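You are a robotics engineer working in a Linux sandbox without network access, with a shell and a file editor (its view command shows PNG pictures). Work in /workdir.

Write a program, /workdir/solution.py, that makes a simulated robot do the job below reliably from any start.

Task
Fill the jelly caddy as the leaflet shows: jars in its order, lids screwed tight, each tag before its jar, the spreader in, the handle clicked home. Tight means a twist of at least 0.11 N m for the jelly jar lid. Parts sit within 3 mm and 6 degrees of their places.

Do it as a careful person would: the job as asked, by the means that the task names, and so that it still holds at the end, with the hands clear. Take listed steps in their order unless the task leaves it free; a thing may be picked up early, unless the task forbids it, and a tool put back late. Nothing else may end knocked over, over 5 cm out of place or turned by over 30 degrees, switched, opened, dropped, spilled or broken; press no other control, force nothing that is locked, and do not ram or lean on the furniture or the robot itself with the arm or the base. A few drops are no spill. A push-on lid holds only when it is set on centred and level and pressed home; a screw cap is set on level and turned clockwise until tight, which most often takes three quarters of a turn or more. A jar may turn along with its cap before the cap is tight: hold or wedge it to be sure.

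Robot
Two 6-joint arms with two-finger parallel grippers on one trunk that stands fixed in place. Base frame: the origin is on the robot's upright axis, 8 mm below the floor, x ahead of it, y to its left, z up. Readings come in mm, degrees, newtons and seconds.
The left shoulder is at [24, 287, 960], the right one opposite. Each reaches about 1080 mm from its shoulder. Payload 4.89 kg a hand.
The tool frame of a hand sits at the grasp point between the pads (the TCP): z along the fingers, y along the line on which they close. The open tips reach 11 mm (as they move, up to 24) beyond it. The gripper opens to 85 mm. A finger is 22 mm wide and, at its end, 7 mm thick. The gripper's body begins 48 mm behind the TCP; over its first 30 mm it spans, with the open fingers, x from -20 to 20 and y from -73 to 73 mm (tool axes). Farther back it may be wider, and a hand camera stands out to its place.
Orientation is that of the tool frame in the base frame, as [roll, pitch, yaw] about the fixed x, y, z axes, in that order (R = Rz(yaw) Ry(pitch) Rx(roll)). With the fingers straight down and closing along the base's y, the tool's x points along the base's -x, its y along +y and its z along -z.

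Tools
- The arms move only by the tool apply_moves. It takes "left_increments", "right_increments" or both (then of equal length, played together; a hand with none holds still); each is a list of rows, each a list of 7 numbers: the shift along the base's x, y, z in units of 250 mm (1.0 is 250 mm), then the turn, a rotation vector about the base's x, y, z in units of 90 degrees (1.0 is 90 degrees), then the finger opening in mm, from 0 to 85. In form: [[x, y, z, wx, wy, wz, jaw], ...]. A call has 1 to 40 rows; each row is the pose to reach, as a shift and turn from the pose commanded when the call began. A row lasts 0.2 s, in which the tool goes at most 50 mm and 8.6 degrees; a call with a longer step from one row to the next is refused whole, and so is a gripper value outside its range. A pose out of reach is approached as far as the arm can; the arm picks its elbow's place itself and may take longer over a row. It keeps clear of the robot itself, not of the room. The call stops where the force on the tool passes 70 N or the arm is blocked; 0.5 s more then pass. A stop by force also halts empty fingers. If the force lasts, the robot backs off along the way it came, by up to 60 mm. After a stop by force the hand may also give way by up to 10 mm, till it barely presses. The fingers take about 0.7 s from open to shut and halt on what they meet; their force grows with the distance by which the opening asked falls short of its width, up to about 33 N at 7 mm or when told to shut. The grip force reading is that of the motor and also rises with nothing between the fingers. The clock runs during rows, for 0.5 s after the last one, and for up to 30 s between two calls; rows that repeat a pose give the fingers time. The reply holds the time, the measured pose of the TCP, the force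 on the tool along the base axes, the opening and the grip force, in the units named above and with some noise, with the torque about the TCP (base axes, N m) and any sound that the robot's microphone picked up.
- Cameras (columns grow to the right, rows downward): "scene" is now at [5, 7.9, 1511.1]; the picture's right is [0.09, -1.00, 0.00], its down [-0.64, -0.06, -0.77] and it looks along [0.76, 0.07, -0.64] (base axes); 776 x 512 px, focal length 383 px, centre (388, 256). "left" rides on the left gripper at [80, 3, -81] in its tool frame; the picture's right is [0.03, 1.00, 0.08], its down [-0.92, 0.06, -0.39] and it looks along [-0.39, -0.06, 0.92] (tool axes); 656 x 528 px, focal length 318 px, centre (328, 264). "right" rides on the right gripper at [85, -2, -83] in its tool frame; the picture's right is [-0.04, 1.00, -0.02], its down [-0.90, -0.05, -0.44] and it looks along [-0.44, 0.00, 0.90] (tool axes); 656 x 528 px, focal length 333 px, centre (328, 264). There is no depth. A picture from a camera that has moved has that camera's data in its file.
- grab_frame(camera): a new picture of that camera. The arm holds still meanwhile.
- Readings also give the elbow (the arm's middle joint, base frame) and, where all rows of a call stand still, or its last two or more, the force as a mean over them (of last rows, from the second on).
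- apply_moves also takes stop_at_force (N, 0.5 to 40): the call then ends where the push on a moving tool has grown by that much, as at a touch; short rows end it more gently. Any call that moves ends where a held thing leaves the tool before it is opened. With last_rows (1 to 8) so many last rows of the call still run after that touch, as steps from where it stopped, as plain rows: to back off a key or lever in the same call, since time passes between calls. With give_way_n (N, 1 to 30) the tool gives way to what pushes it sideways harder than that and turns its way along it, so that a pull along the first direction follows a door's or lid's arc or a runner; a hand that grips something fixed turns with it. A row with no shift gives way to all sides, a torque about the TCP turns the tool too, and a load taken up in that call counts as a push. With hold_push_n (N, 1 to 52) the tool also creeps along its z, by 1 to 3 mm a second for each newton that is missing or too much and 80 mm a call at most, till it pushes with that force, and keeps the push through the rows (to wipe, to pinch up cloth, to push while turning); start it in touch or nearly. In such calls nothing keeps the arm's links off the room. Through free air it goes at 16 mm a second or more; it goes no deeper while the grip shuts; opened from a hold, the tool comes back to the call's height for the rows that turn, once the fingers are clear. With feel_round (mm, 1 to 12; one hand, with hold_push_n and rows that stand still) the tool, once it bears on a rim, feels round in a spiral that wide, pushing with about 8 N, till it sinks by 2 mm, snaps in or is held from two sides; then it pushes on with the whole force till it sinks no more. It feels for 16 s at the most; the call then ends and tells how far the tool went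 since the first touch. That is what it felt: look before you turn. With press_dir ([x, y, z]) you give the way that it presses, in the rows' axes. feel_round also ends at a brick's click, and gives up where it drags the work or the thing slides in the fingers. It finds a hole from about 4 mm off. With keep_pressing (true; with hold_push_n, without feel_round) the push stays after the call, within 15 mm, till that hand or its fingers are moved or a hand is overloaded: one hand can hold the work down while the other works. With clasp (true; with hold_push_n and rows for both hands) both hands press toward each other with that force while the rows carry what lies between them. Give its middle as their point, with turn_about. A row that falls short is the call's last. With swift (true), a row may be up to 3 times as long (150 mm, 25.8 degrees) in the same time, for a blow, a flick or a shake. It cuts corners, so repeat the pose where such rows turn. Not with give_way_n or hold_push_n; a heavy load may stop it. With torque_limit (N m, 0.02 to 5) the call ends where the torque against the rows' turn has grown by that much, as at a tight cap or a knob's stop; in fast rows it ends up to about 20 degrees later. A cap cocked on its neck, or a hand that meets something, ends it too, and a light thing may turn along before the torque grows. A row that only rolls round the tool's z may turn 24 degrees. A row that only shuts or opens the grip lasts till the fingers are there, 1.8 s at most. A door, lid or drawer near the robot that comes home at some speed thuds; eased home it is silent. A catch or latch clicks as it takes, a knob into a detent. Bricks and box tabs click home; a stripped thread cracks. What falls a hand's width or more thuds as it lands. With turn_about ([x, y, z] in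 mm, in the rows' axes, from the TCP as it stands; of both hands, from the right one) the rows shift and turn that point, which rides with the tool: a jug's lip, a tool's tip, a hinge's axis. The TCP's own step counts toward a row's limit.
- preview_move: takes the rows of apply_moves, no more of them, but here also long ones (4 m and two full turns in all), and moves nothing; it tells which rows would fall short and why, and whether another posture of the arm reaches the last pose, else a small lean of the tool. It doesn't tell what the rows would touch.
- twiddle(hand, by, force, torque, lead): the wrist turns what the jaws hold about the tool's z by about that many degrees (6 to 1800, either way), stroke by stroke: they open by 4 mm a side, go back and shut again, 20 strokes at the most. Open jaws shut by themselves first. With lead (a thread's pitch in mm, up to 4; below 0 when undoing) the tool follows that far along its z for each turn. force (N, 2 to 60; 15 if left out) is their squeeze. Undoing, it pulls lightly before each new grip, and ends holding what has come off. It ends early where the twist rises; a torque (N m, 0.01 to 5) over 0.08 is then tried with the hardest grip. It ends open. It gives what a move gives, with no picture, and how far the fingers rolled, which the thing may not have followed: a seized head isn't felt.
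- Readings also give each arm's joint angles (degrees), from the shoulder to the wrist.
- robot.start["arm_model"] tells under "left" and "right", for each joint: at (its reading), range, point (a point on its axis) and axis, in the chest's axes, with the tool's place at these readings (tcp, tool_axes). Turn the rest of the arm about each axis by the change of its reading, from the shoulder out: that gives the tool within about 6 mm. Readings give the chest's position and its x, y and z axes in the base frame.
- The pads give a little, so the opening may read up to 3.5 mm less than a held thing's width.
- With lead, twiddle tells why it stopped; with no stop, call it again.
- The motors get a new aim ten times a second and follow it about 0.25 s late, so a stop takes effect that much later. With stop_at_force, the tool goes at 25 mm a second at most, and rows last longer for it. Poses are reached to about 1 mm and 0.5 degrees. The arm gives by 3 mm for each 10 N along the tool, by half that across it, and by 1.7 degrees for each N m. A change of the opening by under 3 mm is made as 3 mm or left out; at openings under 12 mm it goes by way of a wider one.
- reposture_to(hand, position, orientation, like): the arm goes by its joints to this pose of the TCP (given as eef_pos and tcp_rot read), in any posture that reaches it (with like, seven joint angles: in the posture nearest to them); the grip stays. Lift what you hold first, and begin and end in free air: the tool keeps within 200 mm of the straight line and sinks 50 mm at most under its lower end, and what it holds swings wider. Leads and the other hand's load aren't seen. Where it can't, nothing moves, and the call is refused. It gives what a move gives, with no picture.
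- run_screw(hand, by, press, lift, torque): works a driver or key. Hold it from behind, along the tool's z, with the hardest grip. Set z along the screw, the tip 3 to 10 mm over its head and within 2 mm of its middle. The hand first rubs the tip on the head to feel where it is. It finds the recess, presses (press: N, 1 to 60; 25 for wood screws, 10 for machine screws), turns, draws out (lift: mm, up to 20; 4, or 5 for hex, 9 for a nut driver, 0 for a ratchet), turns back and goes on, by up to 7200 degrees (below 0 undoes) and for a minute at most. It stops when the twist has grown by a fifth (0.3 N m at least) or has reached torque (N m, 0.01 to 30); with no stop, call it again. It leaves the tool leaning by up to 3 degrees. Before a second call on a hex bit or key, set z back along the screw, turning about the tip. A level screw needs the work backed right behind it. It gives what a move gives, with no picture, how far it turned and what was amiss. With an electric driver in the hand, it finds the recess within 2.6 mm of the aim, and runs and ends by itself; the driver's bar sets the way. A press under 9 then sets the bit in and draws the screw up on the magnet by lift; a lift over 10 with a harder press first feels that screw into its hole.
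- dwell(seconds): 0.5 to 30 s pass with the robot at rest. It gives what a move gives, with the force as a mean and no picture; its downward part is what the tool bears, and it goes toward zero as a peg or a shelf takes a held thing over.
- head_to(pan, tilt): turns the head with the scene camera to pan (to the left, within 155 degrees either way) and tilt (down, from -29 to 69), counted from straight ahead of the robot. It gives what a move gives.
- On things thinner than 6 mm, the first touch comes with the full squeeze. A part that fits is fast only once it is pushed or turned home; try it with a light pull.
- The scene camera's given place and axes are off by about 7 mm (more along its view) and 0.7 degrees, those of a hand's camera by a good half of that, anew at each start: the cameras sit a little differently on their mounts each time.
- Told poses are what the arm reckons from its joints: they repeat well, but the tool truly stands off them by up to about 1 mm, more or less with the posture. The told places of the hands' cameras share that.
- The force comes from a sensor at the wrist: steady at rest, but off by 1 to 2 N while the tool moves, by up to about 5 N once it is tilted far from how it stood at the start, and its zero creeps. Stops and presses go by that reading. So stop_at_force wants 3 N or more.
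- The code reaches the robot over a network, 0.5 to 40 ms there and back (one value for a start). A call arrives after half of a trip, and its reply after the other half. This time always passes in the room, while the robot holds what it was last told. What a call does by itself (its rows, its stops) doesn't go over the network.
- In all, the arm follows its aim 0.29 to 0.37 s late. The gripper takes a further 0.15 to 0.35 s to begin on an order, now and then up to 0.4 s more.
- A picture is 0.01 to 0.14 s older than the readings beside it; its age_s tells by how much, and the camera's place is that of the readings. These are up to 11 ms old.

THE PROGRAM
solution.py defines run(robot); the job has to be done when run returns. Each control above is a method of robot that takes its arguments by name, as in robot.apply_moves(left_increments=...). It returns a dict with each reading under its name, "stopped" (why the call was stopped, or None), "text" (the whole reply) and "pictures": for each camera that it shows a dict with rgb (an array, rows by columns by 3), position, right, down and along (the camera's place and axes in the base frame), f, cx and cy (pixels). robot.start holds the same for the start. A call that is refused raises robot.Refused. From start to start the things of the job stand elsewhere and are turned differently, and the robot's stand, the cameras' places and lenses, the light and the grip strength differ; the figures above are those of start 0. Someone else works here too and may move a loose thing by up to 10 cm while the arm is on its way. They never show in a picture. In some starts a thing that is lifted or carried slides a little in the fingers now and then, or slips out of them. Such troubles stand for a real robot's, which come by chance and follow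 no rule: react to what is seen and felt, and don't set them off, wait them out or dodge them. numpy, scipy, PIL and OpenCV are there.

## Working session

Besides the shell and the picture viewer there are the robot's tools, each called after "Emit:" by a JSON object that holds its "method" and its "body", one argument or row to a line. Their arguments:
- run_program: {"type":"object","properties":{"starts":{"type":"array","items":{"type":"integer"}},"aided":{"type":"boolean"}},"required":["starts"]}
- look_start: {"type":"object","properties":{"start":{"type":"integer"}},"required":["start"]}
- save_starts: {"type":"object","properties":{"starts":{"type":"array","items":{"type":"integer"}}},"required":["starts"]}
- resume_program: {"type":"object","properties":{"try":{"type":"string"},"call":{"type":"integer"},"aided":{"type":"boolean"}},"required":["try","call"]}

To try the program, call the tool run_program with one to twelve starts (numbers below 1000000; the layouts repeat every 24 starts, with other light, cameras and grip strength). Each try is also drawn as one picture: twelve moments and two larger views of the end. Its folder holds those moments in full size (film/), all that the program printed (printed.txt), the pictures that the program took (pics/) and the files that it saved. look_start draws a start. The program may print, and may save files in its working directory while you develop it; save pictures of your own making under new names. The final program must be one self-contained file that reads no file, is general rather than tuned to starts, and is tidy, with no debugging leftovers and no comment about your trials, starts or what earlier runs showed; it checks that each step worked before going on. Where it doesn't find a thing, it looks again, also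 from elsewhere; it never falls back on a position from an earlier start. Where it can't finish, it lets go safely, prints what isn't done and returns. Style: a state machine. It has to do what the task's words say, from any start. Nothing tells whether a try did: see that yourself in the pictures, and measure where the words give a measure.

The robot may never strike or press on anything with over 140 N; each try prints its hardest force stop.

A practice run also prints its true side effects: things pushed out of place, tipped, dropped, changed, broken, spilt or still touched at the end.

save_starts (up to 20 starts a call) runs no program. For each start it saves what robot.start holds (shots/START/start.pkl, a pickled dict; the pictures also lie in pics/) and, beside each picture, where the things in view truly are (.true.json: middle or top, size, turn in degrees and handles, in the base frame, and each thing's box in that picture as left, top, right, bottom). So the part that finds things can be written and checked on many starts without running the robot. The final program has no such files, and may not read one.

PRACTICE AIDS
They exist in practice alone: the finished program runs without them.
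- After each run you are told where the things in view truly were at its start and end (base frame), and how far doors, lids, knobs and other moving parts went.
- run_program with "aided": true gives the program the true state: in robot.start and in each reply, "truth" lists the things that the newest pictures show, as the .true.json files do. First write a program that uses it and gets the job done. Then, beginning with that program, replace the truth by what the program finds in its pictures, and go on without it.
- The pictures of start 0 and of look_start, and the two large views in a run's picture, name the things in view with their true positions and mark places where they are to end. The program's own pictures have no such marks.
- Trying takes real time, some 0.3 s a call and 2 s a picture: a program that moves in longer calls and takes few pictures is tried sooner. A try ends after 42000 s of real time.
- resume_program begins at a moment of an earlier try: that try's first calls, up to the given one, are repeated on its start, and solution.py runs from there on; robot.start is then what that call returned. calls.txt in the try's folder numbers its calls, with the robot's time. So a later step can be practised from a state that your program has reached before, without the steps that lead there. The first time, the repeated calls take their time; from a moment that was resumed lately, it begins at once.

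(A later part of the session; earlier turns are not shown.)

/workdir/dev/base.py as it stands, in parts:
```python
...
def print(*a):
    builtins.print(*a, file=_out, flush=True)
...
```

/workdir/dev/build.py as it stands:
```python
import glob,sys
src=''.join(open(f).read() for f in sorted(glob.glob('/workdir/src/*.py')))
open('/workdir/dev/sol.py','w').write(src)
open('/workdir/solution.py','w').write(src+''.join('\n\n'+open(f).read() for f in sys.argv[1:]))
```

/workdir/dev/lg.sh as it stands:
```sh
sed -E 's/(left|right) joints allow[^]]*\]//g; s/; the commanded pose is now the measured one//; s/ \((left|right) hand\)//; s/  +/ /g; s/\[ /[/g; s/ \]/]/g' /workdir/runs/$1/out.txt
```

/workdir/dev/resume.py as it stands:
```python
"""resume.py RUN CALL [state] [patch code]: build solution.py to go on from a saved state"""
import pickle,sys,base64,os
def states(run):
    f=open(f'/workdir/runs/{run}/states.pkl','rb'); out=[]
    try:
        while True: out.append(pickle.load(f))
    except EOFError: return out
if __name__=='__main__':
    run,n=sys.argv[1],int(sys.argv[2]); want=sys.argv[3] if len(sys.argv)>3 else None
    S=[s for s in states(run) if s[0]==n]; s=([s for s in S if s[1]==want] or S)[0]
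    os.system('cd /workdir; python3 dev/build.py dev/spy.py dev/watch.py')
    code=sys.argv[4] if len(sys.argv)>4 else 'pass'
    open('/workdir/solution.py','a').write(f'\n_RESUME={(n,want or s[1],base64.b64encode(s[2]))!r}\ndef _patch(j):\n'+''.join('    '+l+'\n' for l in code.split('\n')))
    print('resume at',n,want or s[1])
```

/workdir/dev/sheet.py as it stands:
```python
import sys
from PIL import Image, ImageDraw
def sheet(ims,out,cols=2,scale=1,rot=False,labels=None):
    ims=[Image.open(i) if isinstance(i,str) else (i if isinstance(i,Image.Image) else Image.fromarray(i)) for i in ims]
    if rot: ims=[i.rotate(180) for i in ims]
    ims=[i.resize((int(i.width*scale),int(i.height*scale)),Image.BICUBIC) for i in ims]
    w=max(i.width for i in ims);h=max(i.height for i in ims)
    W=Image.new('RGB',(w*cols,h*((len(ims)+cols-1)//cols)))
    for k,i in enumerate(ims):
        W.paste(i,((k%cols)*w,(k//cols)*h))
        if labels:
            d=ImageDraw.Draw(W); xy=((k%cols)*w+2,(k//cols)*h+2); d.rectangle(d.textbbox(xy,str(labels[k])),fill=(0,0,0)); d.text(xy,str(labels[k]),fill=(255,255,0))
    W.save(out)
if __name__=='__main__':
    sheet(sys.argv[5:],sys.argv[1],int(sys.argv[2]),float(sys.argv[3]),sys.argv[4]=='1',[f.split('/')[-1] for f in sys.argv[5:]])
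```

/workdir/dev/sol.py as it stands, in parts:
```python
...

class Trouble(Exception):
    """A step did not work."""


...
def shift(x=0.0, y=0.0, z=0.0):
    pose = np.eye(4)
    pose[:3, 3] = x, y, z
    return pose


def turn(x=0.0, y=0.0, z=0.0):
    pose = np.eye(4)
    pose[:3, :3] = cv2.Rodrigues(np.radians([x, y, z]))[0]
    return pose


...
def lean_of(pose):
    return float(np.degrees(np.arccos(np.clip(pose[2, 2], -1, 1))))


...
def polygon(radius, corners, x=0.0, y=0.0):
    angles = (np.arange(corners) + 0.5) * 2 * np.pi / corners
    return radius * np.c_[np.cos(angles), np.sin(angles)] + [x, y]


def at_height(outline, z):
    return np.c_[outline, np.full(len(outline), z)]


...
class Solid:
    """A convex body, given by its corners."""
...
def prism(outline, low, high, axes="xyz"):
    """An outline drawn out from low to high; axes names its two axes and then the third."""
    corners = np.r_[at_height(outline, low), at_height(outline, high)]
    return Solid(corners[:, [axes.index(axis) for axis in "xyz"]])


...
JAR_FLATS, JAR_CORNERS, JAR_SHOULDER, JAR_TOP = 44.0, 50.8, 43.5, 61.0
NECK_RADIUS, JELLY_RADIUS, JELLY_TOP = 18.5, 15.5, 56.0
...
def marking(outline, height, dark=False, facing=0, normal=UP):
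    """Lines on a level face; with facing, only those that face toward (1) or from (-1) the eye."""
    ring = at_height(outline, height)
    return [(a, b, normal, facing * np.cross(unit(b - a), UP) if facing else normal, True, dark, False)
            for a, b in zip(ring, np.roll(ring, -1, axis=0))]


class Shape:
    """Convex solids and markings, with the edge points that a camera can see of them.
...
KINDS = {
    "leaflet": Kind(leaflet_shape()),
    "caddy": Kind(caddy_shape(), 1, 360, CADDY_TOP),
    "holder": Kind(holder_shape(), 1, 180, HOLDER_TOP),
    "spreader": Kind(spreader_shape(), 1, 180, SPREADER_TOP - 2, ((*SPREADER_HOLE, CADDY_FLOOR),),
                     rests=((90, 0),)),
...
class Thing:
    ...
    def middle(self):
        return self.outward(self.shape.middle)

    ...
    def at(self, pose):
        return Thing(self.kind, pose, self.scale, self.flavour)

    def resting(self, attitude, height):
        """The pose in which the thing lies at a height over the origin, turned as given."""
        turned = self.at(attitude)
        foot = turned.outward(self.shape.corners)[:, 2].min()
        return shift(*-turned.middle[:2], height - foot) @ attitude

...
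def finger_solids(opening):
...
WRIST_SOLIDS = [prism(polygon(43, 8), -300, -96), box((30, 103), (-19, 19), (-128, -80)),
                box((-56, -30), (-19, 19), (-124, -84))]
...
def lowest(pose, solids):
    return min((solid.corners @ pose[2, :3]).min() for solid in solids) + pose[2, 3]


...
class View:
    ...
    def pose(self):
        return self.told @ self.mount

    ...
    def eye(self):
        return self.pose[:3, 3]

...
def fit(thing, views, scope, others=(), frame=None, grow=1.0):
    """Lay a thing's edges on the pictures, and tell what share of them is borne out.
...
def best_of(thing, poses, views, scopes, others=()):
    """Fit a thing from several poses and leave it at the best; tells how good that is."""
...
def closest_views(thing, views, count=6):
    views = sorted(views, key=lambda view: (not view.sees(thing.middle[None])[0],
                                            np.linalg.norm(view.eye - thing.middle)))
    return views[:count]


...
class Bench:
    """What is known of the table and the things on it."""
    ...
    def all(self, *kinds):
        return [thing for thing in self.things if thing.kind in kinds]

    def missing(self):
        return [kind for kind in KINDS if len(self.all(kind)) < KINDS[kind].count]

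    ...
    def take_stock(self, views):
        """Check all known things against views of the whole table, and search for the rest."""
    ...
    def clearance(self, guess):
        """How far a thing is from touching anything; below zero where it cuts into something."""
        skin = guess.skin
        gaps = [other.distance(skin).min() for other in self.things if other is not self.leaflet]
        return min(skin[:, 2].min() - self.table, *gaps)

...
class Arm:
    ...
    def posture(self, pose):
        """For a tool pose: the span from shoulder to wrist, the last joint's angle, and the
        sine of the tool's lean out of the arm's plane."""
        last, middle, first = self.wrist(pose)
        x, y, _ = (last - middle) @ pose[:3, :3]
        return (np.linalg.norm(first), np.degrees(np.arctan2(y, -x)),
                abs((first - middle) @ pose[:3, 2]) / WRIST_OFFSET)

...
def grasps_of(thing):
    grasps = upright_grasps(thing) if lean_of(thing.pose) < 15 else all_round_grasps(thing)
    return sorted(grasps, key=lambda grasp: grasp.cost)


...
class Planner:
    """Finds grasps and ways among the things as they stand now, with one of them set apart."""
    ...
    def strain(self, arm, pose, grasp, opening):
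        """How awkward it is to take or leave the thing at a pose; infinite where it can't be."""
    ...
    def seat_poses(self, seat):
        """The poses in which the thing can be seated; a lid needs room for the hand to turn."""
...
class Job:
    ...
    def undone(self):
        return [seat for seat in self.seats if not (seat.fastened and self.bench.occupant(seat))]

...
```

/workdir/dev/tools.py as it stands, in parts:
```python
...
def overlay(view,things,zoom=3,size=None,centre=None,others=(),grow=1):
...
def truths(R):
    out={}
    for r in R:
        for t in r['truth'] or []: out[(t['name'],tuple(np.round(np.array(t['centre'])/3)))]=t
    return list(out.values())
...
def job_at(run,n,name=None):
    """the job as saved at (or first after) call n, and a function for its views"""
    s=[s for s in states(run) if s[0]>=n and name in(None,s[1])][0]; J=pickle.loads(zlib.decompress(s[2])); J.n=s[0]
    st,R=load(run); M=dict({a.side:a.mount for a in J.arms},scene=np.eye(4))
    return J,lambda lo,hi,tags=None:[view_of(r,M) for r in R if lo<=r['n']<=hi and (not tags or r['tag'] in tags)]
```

```bash
cd /workdir && for s in 48 50 52 58; do echo "--- $s"; bash dev/lg.sh 013_start$s | grep -E "^==|XX|TROUBLE" | grep -A3 -E "XX|TROUBLE" | sed -E 's/Trouble\(//; s/the //g; s/could not be lifted|did not arrive//; s/\. / /g' | grep -v injected | cut -c1-100 | head -44; done; cat > dev/near.py <<'E'
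"""near.py RUN:x,y,z ... crops of the last survey round a point"""
from tools import *
ims=[]
for a in sys.argv[1:]:
    run,p,*n=a.split(':'); p=np.array(eval(p),float); S=states(run)
    n=[s[0] for s in S if s[1]=='survey' and (not n or s[0]>=int(n[0]))][0 if n else -1]; end=[s[0] for s in S if s[0]>n][0]
    J,views=job_at(run,n,'survey'); t=Thing('lid',shift(*p))
    ims+=[overlay(v,[],2,128,p) for v in closest_views(t,views(n,end),5)]
sheet(ims,'v/a.png',5)
E
python3 dev/build.py; python3 dev/near.py 013_start52:701,-191,748 013_start54:539,-427,745:75 013_start57:725,231,742 013_start59:803,-189,787 013_start48:679,-30,736
```

```text
--- 48
XX DROP peach tag [727.3 -223.7 876.8]
== 138 peach tag [724 -224 756.] right tilt 0 w5 cost 3.1 -> peach tag [783 7 741.] 4s
== 159 lemon tag [696 -288 756.] right tilt 0 w5 cost 3.4 -> lemon tag [783 -57 741.] 3s
== 179 cherry tag [684 -233 756.] right tilt 0 w5 cost 3.6 -> cherry tag [785 70 741.] 3s
--
!! TROUBLE carry 255 'grape jar : stopped in row 6: held thing left tool')
== 317 grape jar [710 124 763.] left tilt 0 w43 cost 1.4 -> grape jar [827 133 741.] 9s
XX DROP grape jar [826 132.5 873.7]
!! TROUBLE carry 329 'grape jar was stopped on its way down')
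== 390 lemon jar [824 487 764.] left tilt 10 w43 cost 1.7 -> lemon jar [823 -58 741.] 7s
== 411 cherry jar [666 62 764.] left tilt 10 w43 cost 2.7 -> cherry jar [825 70 741.] 8s
XX DROP cherry jar [732 65.1 881.7]
== 482 peach jar [858 255 764.] left tilt 10 w43 cost 3.4 -> peach jar [824 6 741.] 2s
!! TROUBLE carry 489 'peach jar : stopped in row 7: held thing left tool')
== 551 peach jar [858 254 764.] left tilt 10 w43 cost 3.4 -> peach jar [824 6 741.] 2s
XX DROP peach jar [840.2 188.2 880.8]
== 623 mint jar [1006 474 764.] left tilt 20 w43 cost 4.8 -> mint jar [822 -122 741.] 1s
== 644 cherry jar [732 131 755.] left tilt 90 w36 cost 141.9 -> stopover [700 62 755.] 5s
== 659 cherry jar [679 40 755.] left tilt 45 w36 cost 7.6 -> stopover [714 250 732.] 27s
XX DROP cherry jar [620.9 -16.2 855.7]
== 730 cherry jar [703 -24 755.] left tilt 60 w36 cost 9.2 -> stopover [679 75 732.] 28s
!! TROUBLE grasp 736 'fingers missed cherry jar')
== 797 cherry jar [686 -46 755.] right tilt 45 w36 cost 7.6 -> stopover [679 75 732.] 34s
== 812 cherry jar [679 75 763.] left tilt 10 w43 cost 2.8 -> cherry jar [825 70 741.] 8s
== 833 peach jar [874 242 755.] left tilt 45 w36 cost 8.3 -> stopover [714 285 732.] 33s
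XX DROP peach jar [819.5 324.9 885.]
== 904 peach jar [896 328 755.] left tilt 60 w36 cost 10.0 -> stopover [679 -30 732.] 29s
== 920 peach jar [679 -30 763.] right tilt 10 w43 cost 3.0 -> peach jar [824 6 741.] 6s
== 941 lid [679 -125 739.] right tilt 0 w40 cost 2.3 -> mint lid [822 -122 797.] 73s
--
!! TROUBLE grasp 983 'fingers missed lid')
== 1044 lid [782 386 739.] left tilt 0 w40 cost 2.4 -> cherry lid [825 70 797.] 25s
== 1079 lid [848 -429 739.] right tilt 0 w40 cost 2.5 -> lemon lid [823 -58 797.] 15s
== 1137 lid [838 -236 739.] right tilt 0 w40 cost 2.8 -> peach lid [824 5 797.] 3s
--
!! TROUBLE carry 1227 'spreader : stopped in row 7: held thing left tool')
== 1288 spreader [750 -334 782.] right tilt 0 w5 cost 2.6 -> spreader [858 -91 741.] 1s
!! TROUBLE approach 1291 'spreader is no longer where it was')
== 1352 spreader [755 -333 782.] right tilt 0 w5 cost 2.6 -> spreader [859 -90 741.] 1s
XX DROP spreader [755 -336.2 924.6]
== 1423 spreader [799 -284 743.] right tilt 90 w22 cost 153.7 -> stopover [679 -2 736.] 6s
== 1439 spreader [679 40 736.] right tilt 90 w22 cost 153.2 -> stopover [679 -2 736.] 7s
== 1454 spreader [679 40 736.] right tilt 90 w22 cost 153.2 -> stopover [679 -2 736.] 8s
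!! TROUBLE carry 1460 'spreader : stopped in row 6: held thing left tool')
--- 50
XX DROP cherry tag [767.1 -188.6 865.]
== 210 peach tag [795 -343 744.] right tilt 10 w43 cost 6.1 -> peach tag [767 120 729.] 1s
== 231 cherry tag [779 -205 723.] right tilt 90 w35 cost 15.4 -> stopover [595 54 742.] 23s
== 246 cherry tag [608 41 742.] right tilt 30 w5 cost 7.4 -> cherry tag [757 185 729.] 1s
--
XX DROP cherry jar [797 192.3 846.5]
!! TROUBLE carry 404 'cherry jar was stopped on its way down')
== 465 mint jar [679 426 752.] left tilt 10 w45 cost 1.6 -> mint jar [827 -5 729.] 12s
== 486 grape jar [564 359 752.] left tilt 0 w45 cost 2.4 -> grape jar [786 259 729.] 10s
== 506 peach jar [588 550 752.] left tilt 0 w45 cost 2.7 -> peach jar [805 127 729.] 7s
XX DROP peach jar [586.1 549.7 868.4]
!! TROUBLE survey 571 'right arm : it fell short')
== 629 peach jar [586 551 751.] left tilt 0 w45 cost 2.7 -> peach jar [806 127 729.] 5s
== 650 lemon jar [907 395 752.] left tilt 0 w45 cost 2.7 -> lemon jar [817 61 729.] 3s
== 705 cherry jar [790 191 766.] left tilt 0 w38 cost 3.9 -> stopover [608 111 719.] 41s
!! TROUBLE carry 713 'left arm : stopped in row 10: held thing left tool')
!! TROUBLE survey 774 'not all found: jar')
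!! TROUBLE survey 831 'not all found: jar')
!! TROUBLE survey 888 'not all found: jar')
--- 52
XX DROP grape tag [798.4 -146.8 860.7]
!! TROUBLE carry 139 'grape tag was stopped on its way down')
== 200 mint tag [772 -303 753.] right tilt 20 w5 cost 5.2 -> mint tag [836 120 737.] 1s
XX DROP mint tag [785.9 -148.6 870.9]
== 272 grape tag [874 -160 732.] left tilt 90 w36 cost 16.7 -> stopover [651 104 751.] 39s
== 287 grape tag [663 91 751.] right tilt 45 w5 cost 7.5 -> grape tag [798 -147 737.] 1s
XX DROP grape tag [732.2 -20.6 862.5]
== 359 grape tag [667 6 747.] right tilt 10 w5 cost 5.4 -> grape tag [798 -147 737.] 1s
== 398 mint tag [650 -148 732.] right tilt 45 w43 cost 15.6 -> stopover [628 56 729.] 40s
== 413 mint tag [628 56 747.] left tilt 20 w5 cost 4.0 -> mint tag [836 119 737.] 1s
--
XX DROP lemon jar [666.6 169.6 864.3]
== 504 mint jar [659 -47 761.] left tilt 0 w46 cost 1.5 -> mint jar [794 126 737.] 9s
== 525 peach jar [833 352 761.] left tilt 0 w46 cost 1.7 -> peach jar [775 -7 737.] 12s
== 545 grape jar [688 357 761.] left tilt 0 w46 cost 2.2 -> grape jar [756 -141 737.] 10s
--
XX DROP lid [714.8 -183.2 885.]
!! TROUBLE survey 677 'not all found: lid')
!! TROUBLE survey 734 'not all found: lid')
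!! TROUBLE survey 791 'not all found: lid')
!! TROUBLE survey 848 'not all found: lid')
--- 58
!! TROUBLE carry 76 'right arm : stopped in row 14: held thing left tool')
== 137 mint tag [616 -273 742.] right tilt 0 w5 cost 2.9 -> mint tag [637 100 728.] 3s
XX DROP mint tag [616.3 -274.9 863.7]
== 207 peach tag [674 -311 742.] right tilt 30 w41 cost 10.7 -> peach tag [700 -9 728.] 3s
== 228 grape tag [636 -325 742.] right tilt 40 w5 cost 10.6 -> grape tag [762 -119 728.] 2s
== 248 cherry tag [655 -377 742.] right tilt 0 w41 cost 6.1 -> cherry tag [730 -65 728.] 2s
--
XX DROP lemon tag [669.3 -52.9 853.8]
== 339 lemon tag [720 82 722.] right tilt 60 w41 cost 11.1 -> stopover [549 -103 720.] 28s
== 355 lemon tag [549 -103 736.] left tilt 10 w5 cost 2.8 -> lemon tag [669 45 728.] 1s
== 376 mint tag [558 -217 722.] right tilt 45 w41 cost 10.9 -> stopover [514 -33 720.] 36s
--
XX DROP cherry jar [692.6 -63.9 874.]
== 484 lemon jar [819 107 750.] left tilt 0 w43 cost 1.5 -> lemon jar [633 24 728.] 11s
XX DROP lemon jar [818.9 107.8 840.5]
== 555 lemon jar [819 107 749.] left tilt 0 w43 cost 1.5 -> lemon jar [633 24 728.] 11s
!! TROUBLE approach 558 'lemon jar is no longer where it was')
== 619 mint jar [884 253 750.] left tilt 0 w43 cost 1.7 -> mint jar [602 78 728.] 12s
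== 640 cherry jar [691 -64 769.] right tilt 0 w43 cost 2.5 -> cherry jar [697 -85 728.] 14s
== 661 peach jar [537 322 750.] left tilt 10 w43 cost 2.5 -> peach jar [664 -31 728.] 9s
--
XX DROP handle [849.7 -137.3 936.]
== 996 handle [853 -134 783.] right tilt 0 w16 cost 1.9 -> handle [667 -29 728.] 2s
```

View /workdir/v/a.png

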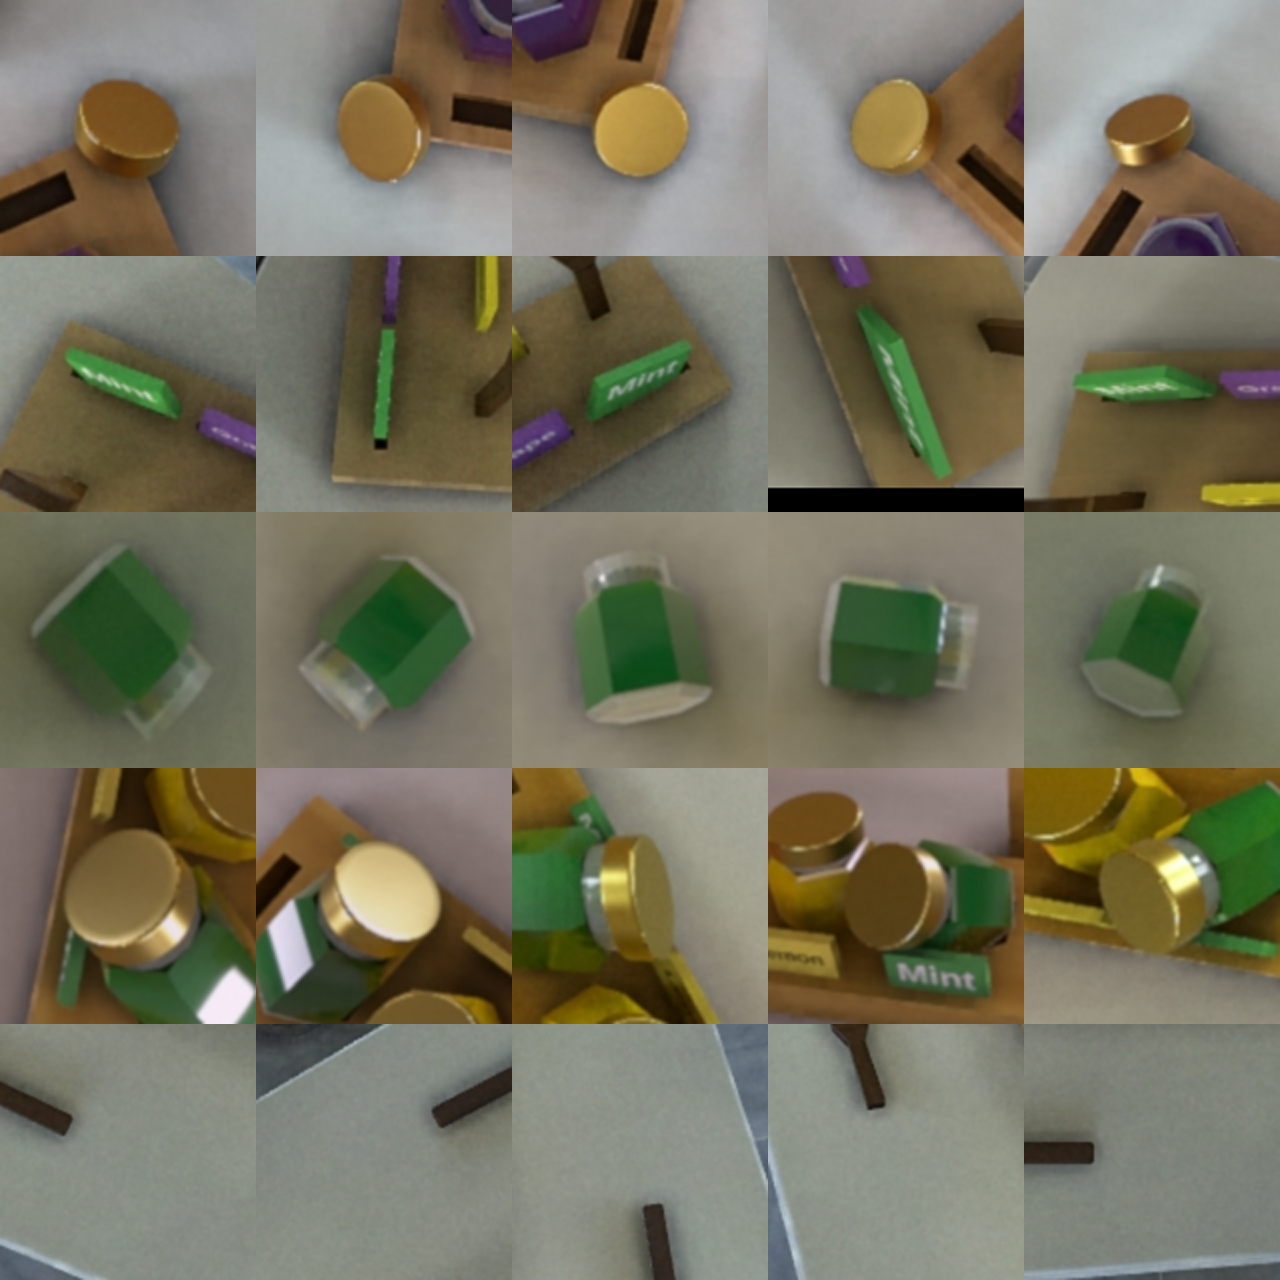

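```bash
cd /workdir && cat > dev/t17.py <<'E'
"""t17 RUN:CALL ... replay surveys"""
from tools import *
import time,os
ims=[]; a0=Bench.admit; b0=sol.busy_spots; g0=Bench.guesses; seen=[]
def guesses(self,*a):
    r=g0(self,*a); seen.extend(r); return r
def admit(self,g,views):
    n=list(self.things); S=sorted([p for p in seen if all(o.kind!=p[1].kind or np.linalg.norm(o.middle-p[1].middle)>12 for o in n)],key=lambda p:-p[0]); seen.clear(); top=[]
    for s,t in S:
        if len(top)<3 and all(np.linalg.norm(t.middle-x.middle)>8 for _,x,_ in top): top.append((s,t,self.clearance(t)))
    a0(self,g,views); new=[t for t in self.things if t not in n]
    print('\n  ',S[0][1].kind,[f'{s:.2f}@{t.middle.round()} l{lean_of(t.pose):.0f} c{c:.1f}' for s,t,c in top],'NEW',[f'{t.middle.round()} l{lean_of(t.pose):.0f}' for t in new])
    for t in new or [top[0][1]]: ims.extend(overlay(v,[t],2,110 if t.kind!='handle' else 400) for v in closest_views(t,views,3))
def busy(*a):
    for s in b0(*a): print(s.round().astype(int),end='') if os.environ.get('V') else print('.',end=''); yield s
Bench.guesses=guesses; Bench.admit=admit; sol.busy_spots=busy
for a in sys.argv[1:]:
    run,n=a.split(':'); J,views=job_at(run,int(n),'survey'); end=[s[0] for s in states(run) if s[0]>J.n][0]; V=views(J.n,end,['survey']); t0=time.time(); J.bench.stocked=len(J.bench.ground)>0
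    V=[v for v in V if v.hands]
    print(run,J.n,len(V),end=' '); J.bench.take_stock(V); print('   missing',J.bench.missing(),f'{time.time()-t0:.0f}s')
if ims: sheet([cv2.resize(i,(200,200)) for i in ims],os.environ.get('O','v/a.png'),6)
E
export OMP_NUM_THREADS=1 OPENBLAS_NUM_THREADS=1 V=1; (O=v/b.png python3 dev/t17.py 013_start52:620 013_start54:75 > /tmp/a 2>&1 & O=v/c.png python3 dev/t17.py 013_start57:403 013_start48:1228 > /tmp/b 2>&1; wait); cat /tmp/a /tmp/b; python3 dev/sheet.py v/a.png 1 1 0 v/b.png v/c.png
```

```text
013_start52 677 29 [ 684 -181  732][756 -29 792][ 772 -301  752][ 716 -181  762][ 724 -309  752][ 748 -373  752][748 -93 792][764  43 792][ 788 -349  752][ 708 -213  742][764 107 772][ 732 -133  792][740 -61 762][796 -93 762]
   lid ['0.84@[ 701. -191.  747.] l40 c-3.8', '0.68@[764. -76. 755.] l11 c-18.4', '0.55@[ 702. -191.  735.] l0 c-9.6'] NEW []
   missing ['lid'] 47s
013_start54 77 27 [ 543 -427  739][ 583 -419  739][ 591 -419  799][ 535 -419  779][ 567 -363  739][1279 -283  729]
   spreader ['0.77@[ 589. -422.  769.] l5 c-7.6', '0.76@[1304. -329.  749.] l123 c2.2', '0.74@[1305. -329.  728.] l90 c0.0'] NEW ['[1305. -329.  728.] l90']
[ 543 -427  739][ 583 -419  739][ 591 -419  799][ 535 -419  779][ 567 -363  739][1279 -283  729][1311 -267  719][1247 -291  749][ 551 -371  779][ 471 -219  719][ 471 -259  719][1215 -299  769][1103 -459  809][ 551 -307  749]
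   tag ['0.75@[ 540. -427.  745.] l16 c-7.8', '0.62@[1233. -301.  778.] l71 c36.0', '0.61@[1227. -302.  783.] l160 c34.2'] NEW ['[1323. -252.  738.] l90']
   missing ['tag'] 82s
013_start57 405 28 [706 246 742][786 406 802][754 222 732][714 214 722][730 206 762][730 262 722][850 374 722][802 390 722][706 -74 782][ 682 -114  772][890 366 722][706 230 782][810 406 772][722 -58 752]
   jar ['0.50@[722. 233. 743.] l91 c1.4', '0.44@[733. 222. 742.] l95 c-0.4', '0.31@[729. -79. 751.] l0 c-10.0'] NEW []
[706 246 742][786 406 802][754 222 732][714 214 722][730 206 762][730 262 722][850 374 722][802 390 722][706 -74 782][ 682 -114  772][890 366 722][706 230 782][810 406 772][722 -58 752]
   lid ['0.46@[ 694. -143.  774.] l177 c-7.4', '0.43@[706. 248. 737.] l87 c-3.4', '0.40@[735. -80. 744.] l47 c-16.6'] NEW []
   missing ['jar', 'lid'] 92s
013_start48 1230 28 [ 692 -290  756][ 748 -330  756][ 684 -242  756][ 732 -274  756][ 724 -226  756][ 708 -346  756][ 756 -338  806][1140 -466  826][1196 -490  826][ 772 -122  766][1172 -466  806][1100 -466  826][ 924 -498  736][1196 -450  826]
   spreader ['0.78@[ 751. -334.  783.] l5 c-7.3', '0.54@[1126. -494.  825.] l88 c87.1', '0.54@[780. -83. 760.] l85 c-2.5'] NEW ['[ 750. -334.  782.] l1']
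   missing [] 47s
```

View /workdir/v/a.png

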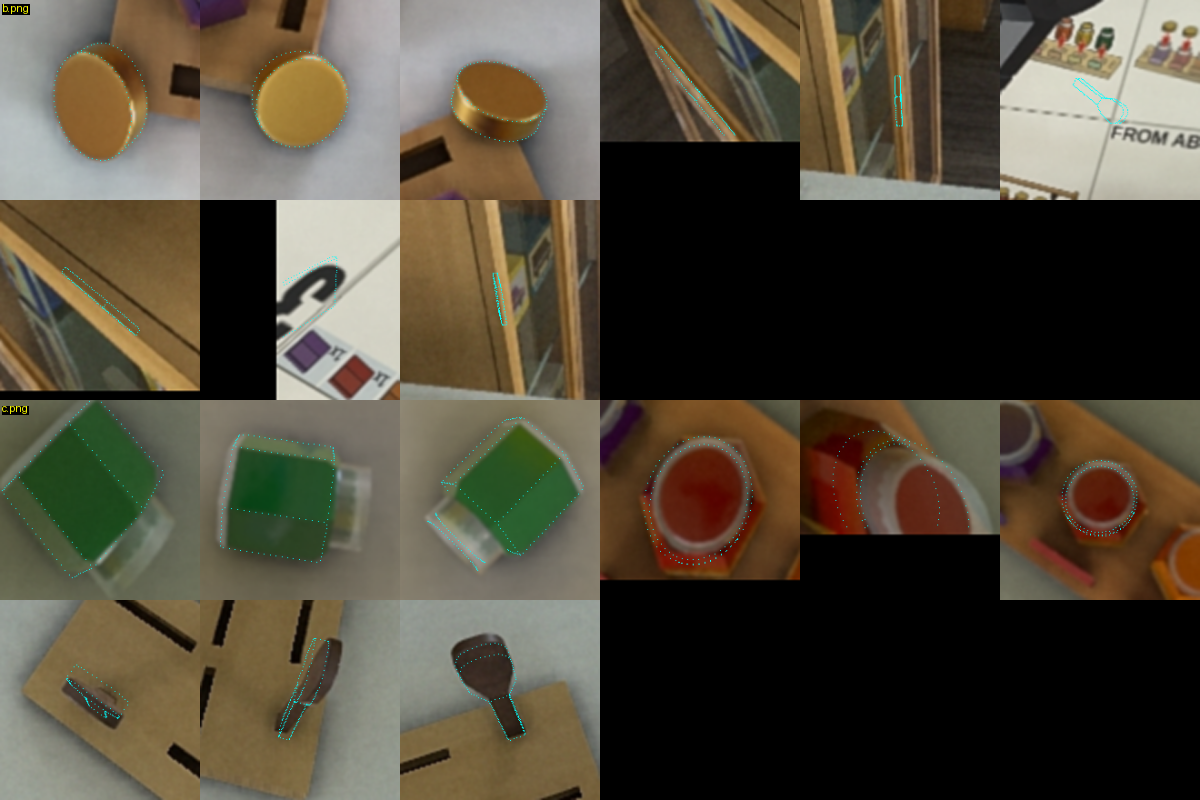

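```bash
cd /workdir && cat > dev/x.py <<'E'
from tools import *
J,views=job_at('013_start48',1439,'choose'); B=J.bench; t=B.all('spreader')[0]; P=Planner(B,t); seat=J.undone()[0]
print(t.pose,B.table,t.scale); G=grasps_of(t); print(len(G),sum(g.final for g in G))
for g in G:
    if g.final and g.width>20 and lean_of(g.pose)>100:
        print(round(g.width),round(180-lean_of(g.pose)),g.pose[:3,3],[(round(P.strain(a,t.pose,g,g.opening),1),round(a.posture(t.pose@g.pose)[1])) for a in J.arms],round(lowest(t.pose@g.pose,finger_solids(round(g.opening)))-B.table,1),round(lowest(t.pose@g.pose,WRIST_SOLIDS)-B.table),[round(P.strain(a,q,g,g.release),1) for a in J.arms for q in P.seat_poses(seat)])
E
python3 dev/x.py | sed 's/np.float64//g'; cat > dev/y.py <<'E'
from tools import *
import dataclasses
cases=[]
for run,n,name,p in (('013_start57',403,None,(725,231,742)),('013_start48',644,'choose',(732,131,755)),('013_start48',904,'choose',(896,328,755))):
    S=states(run); m=[s[0] for s in S if s[1]=='survey' and s[0]<=n+3][-1]; end=[s[0] for s in S if s[0]>m][0]
    J,views=job_at(run,n,name or 'survey'); V=views(m,end,['survey']); B=J.bench
    if name: t=min(B.all('jar'),key=lambda t:np.linalg.norm(t.middle-p))
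    else:
        t=Thing('jar',np.eye(4),B.scale); poses=[shift(*p[:2])@t.resting(turn(z=a)@turn(y=90),B.table) for a in range(0,360,20)]; t.pose=poses[0]
        best_of(t,poses,closest_views(t,V),[(6,6,0,0,0,12)])
    cases.append((t,closest_views(t,V),B,None))
for s in (25,26,31,34):
    run=f'012_start{s}'; J,views=job_at(run,0,'choose'); V=views(0,J.n,['survey']); T=truths([v.rec for v in V])
    for t in J.bench.all('jar')[:3]: cases.append((t,closest_views(t,V),J.bench,None))
def shape(z0,z1,z2,r,neck):
    mouth = polygon(JELLY_RADIUS, 72); h=polygon(JAR_CORNERS/2,6)
    body=Solid(np.r_[at_height(h,z0),at_height(h,z1),at_height(h*r,z2)]) if r else prism(h,z0,z1)
    N=[prism(polygon(NECK_RADIUS, 16), JAR_SHOULDER, JAR_TOP)]
    return Shape([body]+N*neck,[marking(mouth, JAR_TOP, facing=1), marking(mouth, JELLY_TOP, facing=-1)],N*(1-neck))
for par in ((1,43.5,0,0,0),(3,43.5,0,0,0),(3,42,0,0,0),(3,40.5,0,0,0),(3,42,46,.8,0),(3,41,47,.75,0),(3,43,48,.75,0),(2,42,47,.75,0),(3,42,47,.75,1)):
    KINDS['jar']=dataclasses.replace(KINDS['jar'],shape=shape(*par))
    r=[fit(t.at(t.pose),V,(5,5,0,0,0,4),[o for o in B.things if o is not t]) for t,V,B,_ in cases]; print(par,np.array(r[:3]),np.mean(r[3:]).round(3),np.min(r[3:]).round(2))
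E
python3 dev/y.py
```

```text
[[  1.     0.     0.   678.78]
 [ -0.     0.     1.    -2.45]
 [  0.    -1.     0.   736.15]
 [  0.     0.     0.     1.  ]] 733.4023724663408 0.9816321246999489
232 74
22 75 [ -0.   -17.27  77.27] [(inf, -56), (inf, -104)] -4.9 87 [inf, inf, inf, inf]
22 75 [ -0.   -17.27  77.27] [(inf, 124), (inf, 76)] -4.9 71 [inf, inf, inf, inf]
22 60 [ -0.   -15.49  81.58] [(inf, -50), (inf, -99)] -7.0 63 [(2.1), inf, (2.2), inf]
22 60 [ -0.   -15.49  81.58] [(inf, 130), (inf, 81)] -7.0 36 [inf, inf, (3.4), inf]
22 75 [ -0.   -22.01  78.54] [(inf, -56), (inf, -104)] -0.2 91 [inf, inf, inf, inf]
22 75 [ -0.   -22.01  78.54] [(inf, 124), (inf, 76)] -0.2 75 [inf, inf, inf, inf]
22 45 [ -0.   -12.65  85.29] [(inf, -41), (inf, -94)] -8.5 35 [(1.5), inf, (1.6), inf]
22 45 [ -0.   -12.65  85.29] [(inf, 139), (inf, 86)] -8.5 -1 [inf, inf, (2.7), inf]
22 60 [ -0.   -19.73  84.03] [(inf, -50), (inf, -99)] -2.8 67 [(2.1), inf, (2.2), inf]
22 60 [ -0.   -19.73  84.03] [(inf, 130), (inf, 81)] -2.8 40 [inf, inf, (3.4), inf]
22 75 [ -0.   -19.44  88.1 ] [(inf, -56), (inf, -103)] -2.7 89 [inf, inf, inf, inf]
22 75 [ -0.   -24.57  68.97] [((1.1), -57), ((1.4), -104)] 2.4 94 [inf, inf, inf, inf]
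22 75 [ -0.   -24.57  68.97] [((1.7), 123), ((1.1), 76)] 2.4 78 [inf, inf, inf, inf]
22 75 [ -0.   -19.44  88.1 ] [(inf, 124), (inf, 77)] -2.7 73 [inf, inf, inf, inf]
22 45 [ -0.   -16.11  88.75] [(inf, -41), (inf, -94)] -5.1 39 [(1.5), inf, (1.6), inf]
22 45 [ -0.   -16.11  88.75] [(inf, 139), (inf, 86)] -5.1 3 [inf, inf, (2.7), inf]
22 60 [ -0.   -14.78  92.61] [(inf, -49), (inf, -98)] -7.8 62 [(1.0), inf, (1.1), inf]
22 60 [ -0.   -24.68  75.46] [((1.4), -50), ((1.4), -100)] 2.1 72 [inf, inf, inf, inf]
22 60 [ -0.   -24.68  75.46] [((2.0), 130), ((1.3), 80)] 2.1 45 [inf, inf, inf, inf]
22 60 [ -0.   -14.78  92.61] [(inf, 131), (inf, 82)] -7.8 35 [inf, inf, (2.3), inf]
22 30 [-0.   -8.94 88.13] [(inf, -30), (inf, -88)] -9.3 5 [(1.4), inf, (1.5), inf]
22 30 [-0.   -8.94 88.13] [(inf, 150), (inf, 92)] -9.3 -38 [(2.6), inf, (2.6), inf]
22 45 [-0.   -9.11 95.75] [(inf, -41), (inf, -93)] -12.1 32 [(1.1), inf, (1.1), inf]
22 45 [ -0.   -23.11  81.75] [(inf, -41), ((1.5), -95)] 1.9 46 [inf, inf, inf, inf]
22 45 [ -0.   -23.11  81.75] [(inf, 139), ((6.6), 85)] 1.9 10 [inf, inf, inf, inf]
22 45 [-0.   -9.11 95.75] [(inf, 139), (inf, 87)] -12.1 -4 [inf, inf, (2.3), inf]
22 30 [ -0.   -11.39  92.37] [(inf, -30), (inf, -87)] -6.8 8 [(1.4), inf, (1.5), inf]
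22 30 [ -0.   -11.39  92.37] [(inf, 150), (inf, 93)] -6.8 -35 [(2.6), inf, (2.6), inf]
22 15 [-0.   -4.63 89.91] [(inf, -16), (inf, -77)] -9.2 -25 [(1.5), inf, (2.0), inf]
22 15 [-0.   -4.63 89.91] [(inf, 164), (inf, 103)] -9.2 -71 [(2.7), inf, (3.1), inf]
22 30 [-0.   -2.82 97.32] [(inf, -30), (inf, -87)] -15.4 -1 [(0.7), inf, (0.9), inf]
22 30 [ -0.   -19.97  87.42] [(inf, -30), (inf, -88)] 1.8 16 [inf, inf, inf, inf]
22 30 [ -0.   -19.97  87.42] [(inf, 150), (inf, 92)] 1.8 -26 [inf, inf, inf, inf]
22 30 [-0.   -2.82 97.32] [(inf, 150), (inf, 93)] -15.4 -44 [(1.9), inf, (2.0), inf]
22 15 [-0.   -5.9  94.65] [(inf, -16), (inf, -76)] -7.9 -24 [(1.5), inf, (2.0), inf]
22 15 [-0.   -5.9  94.65] [(inf, 164), (inf, 104)] -7.9 -70 [(2.7), inf, (3.1), inf]
22 15 [ 0.    3.67 97.21] [(inf, -16), (inf, -75)] -17.5 -33 [(0.8), inf, (1.7), inf]
22 15 [ -0.   -15.46  92.09] [(inf, -16), (inf, -77)] 1.7 -14 [(3.8), inf, (4.1), inf]
22 15 [ -0.   -15.46  92.09] [(inf, 164), (inf, 103)] 1.7 -61 [(4.9), inf, (5.2), inf]
22 15 [ 0.    3.67 97.21] [(inf, 164), (inf, 105)] -17.5 -80 [(2.0), inf, (2.7), inf]
(1, 43.5, 0, 0, 0) [0.44 0.58 0.66] 0.662 0.64
(3, 43.5, 0, 0, 0) [0.5  0.6  0.65] 0.688 0.67
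(3, 42, 0, 0, 0) [0.48 0.59 0.63] 0.694 0.66
(3, 40.5, 0, 0, 0) [0.48 0.57 0.61] 0.692 0.65
(3, 42, 46, 0.8, 0) [0.49 0.62 0.64] 0.694 0.66
(3, 41, 47, 0.75, 0) [0.53 0.69 0.71] 0.755 0.71
(3, 43, 48, 0.75, 0) [0.5  0.59 0.62] 0.691 0.67
(2, 42, 47, 0.75, 0) [0.48 0.6  0.63] 0.681 0.66
(3, 42, 47, 0.75, 1) [0.47 0.58 0.6 ] 0.625 0.6
```

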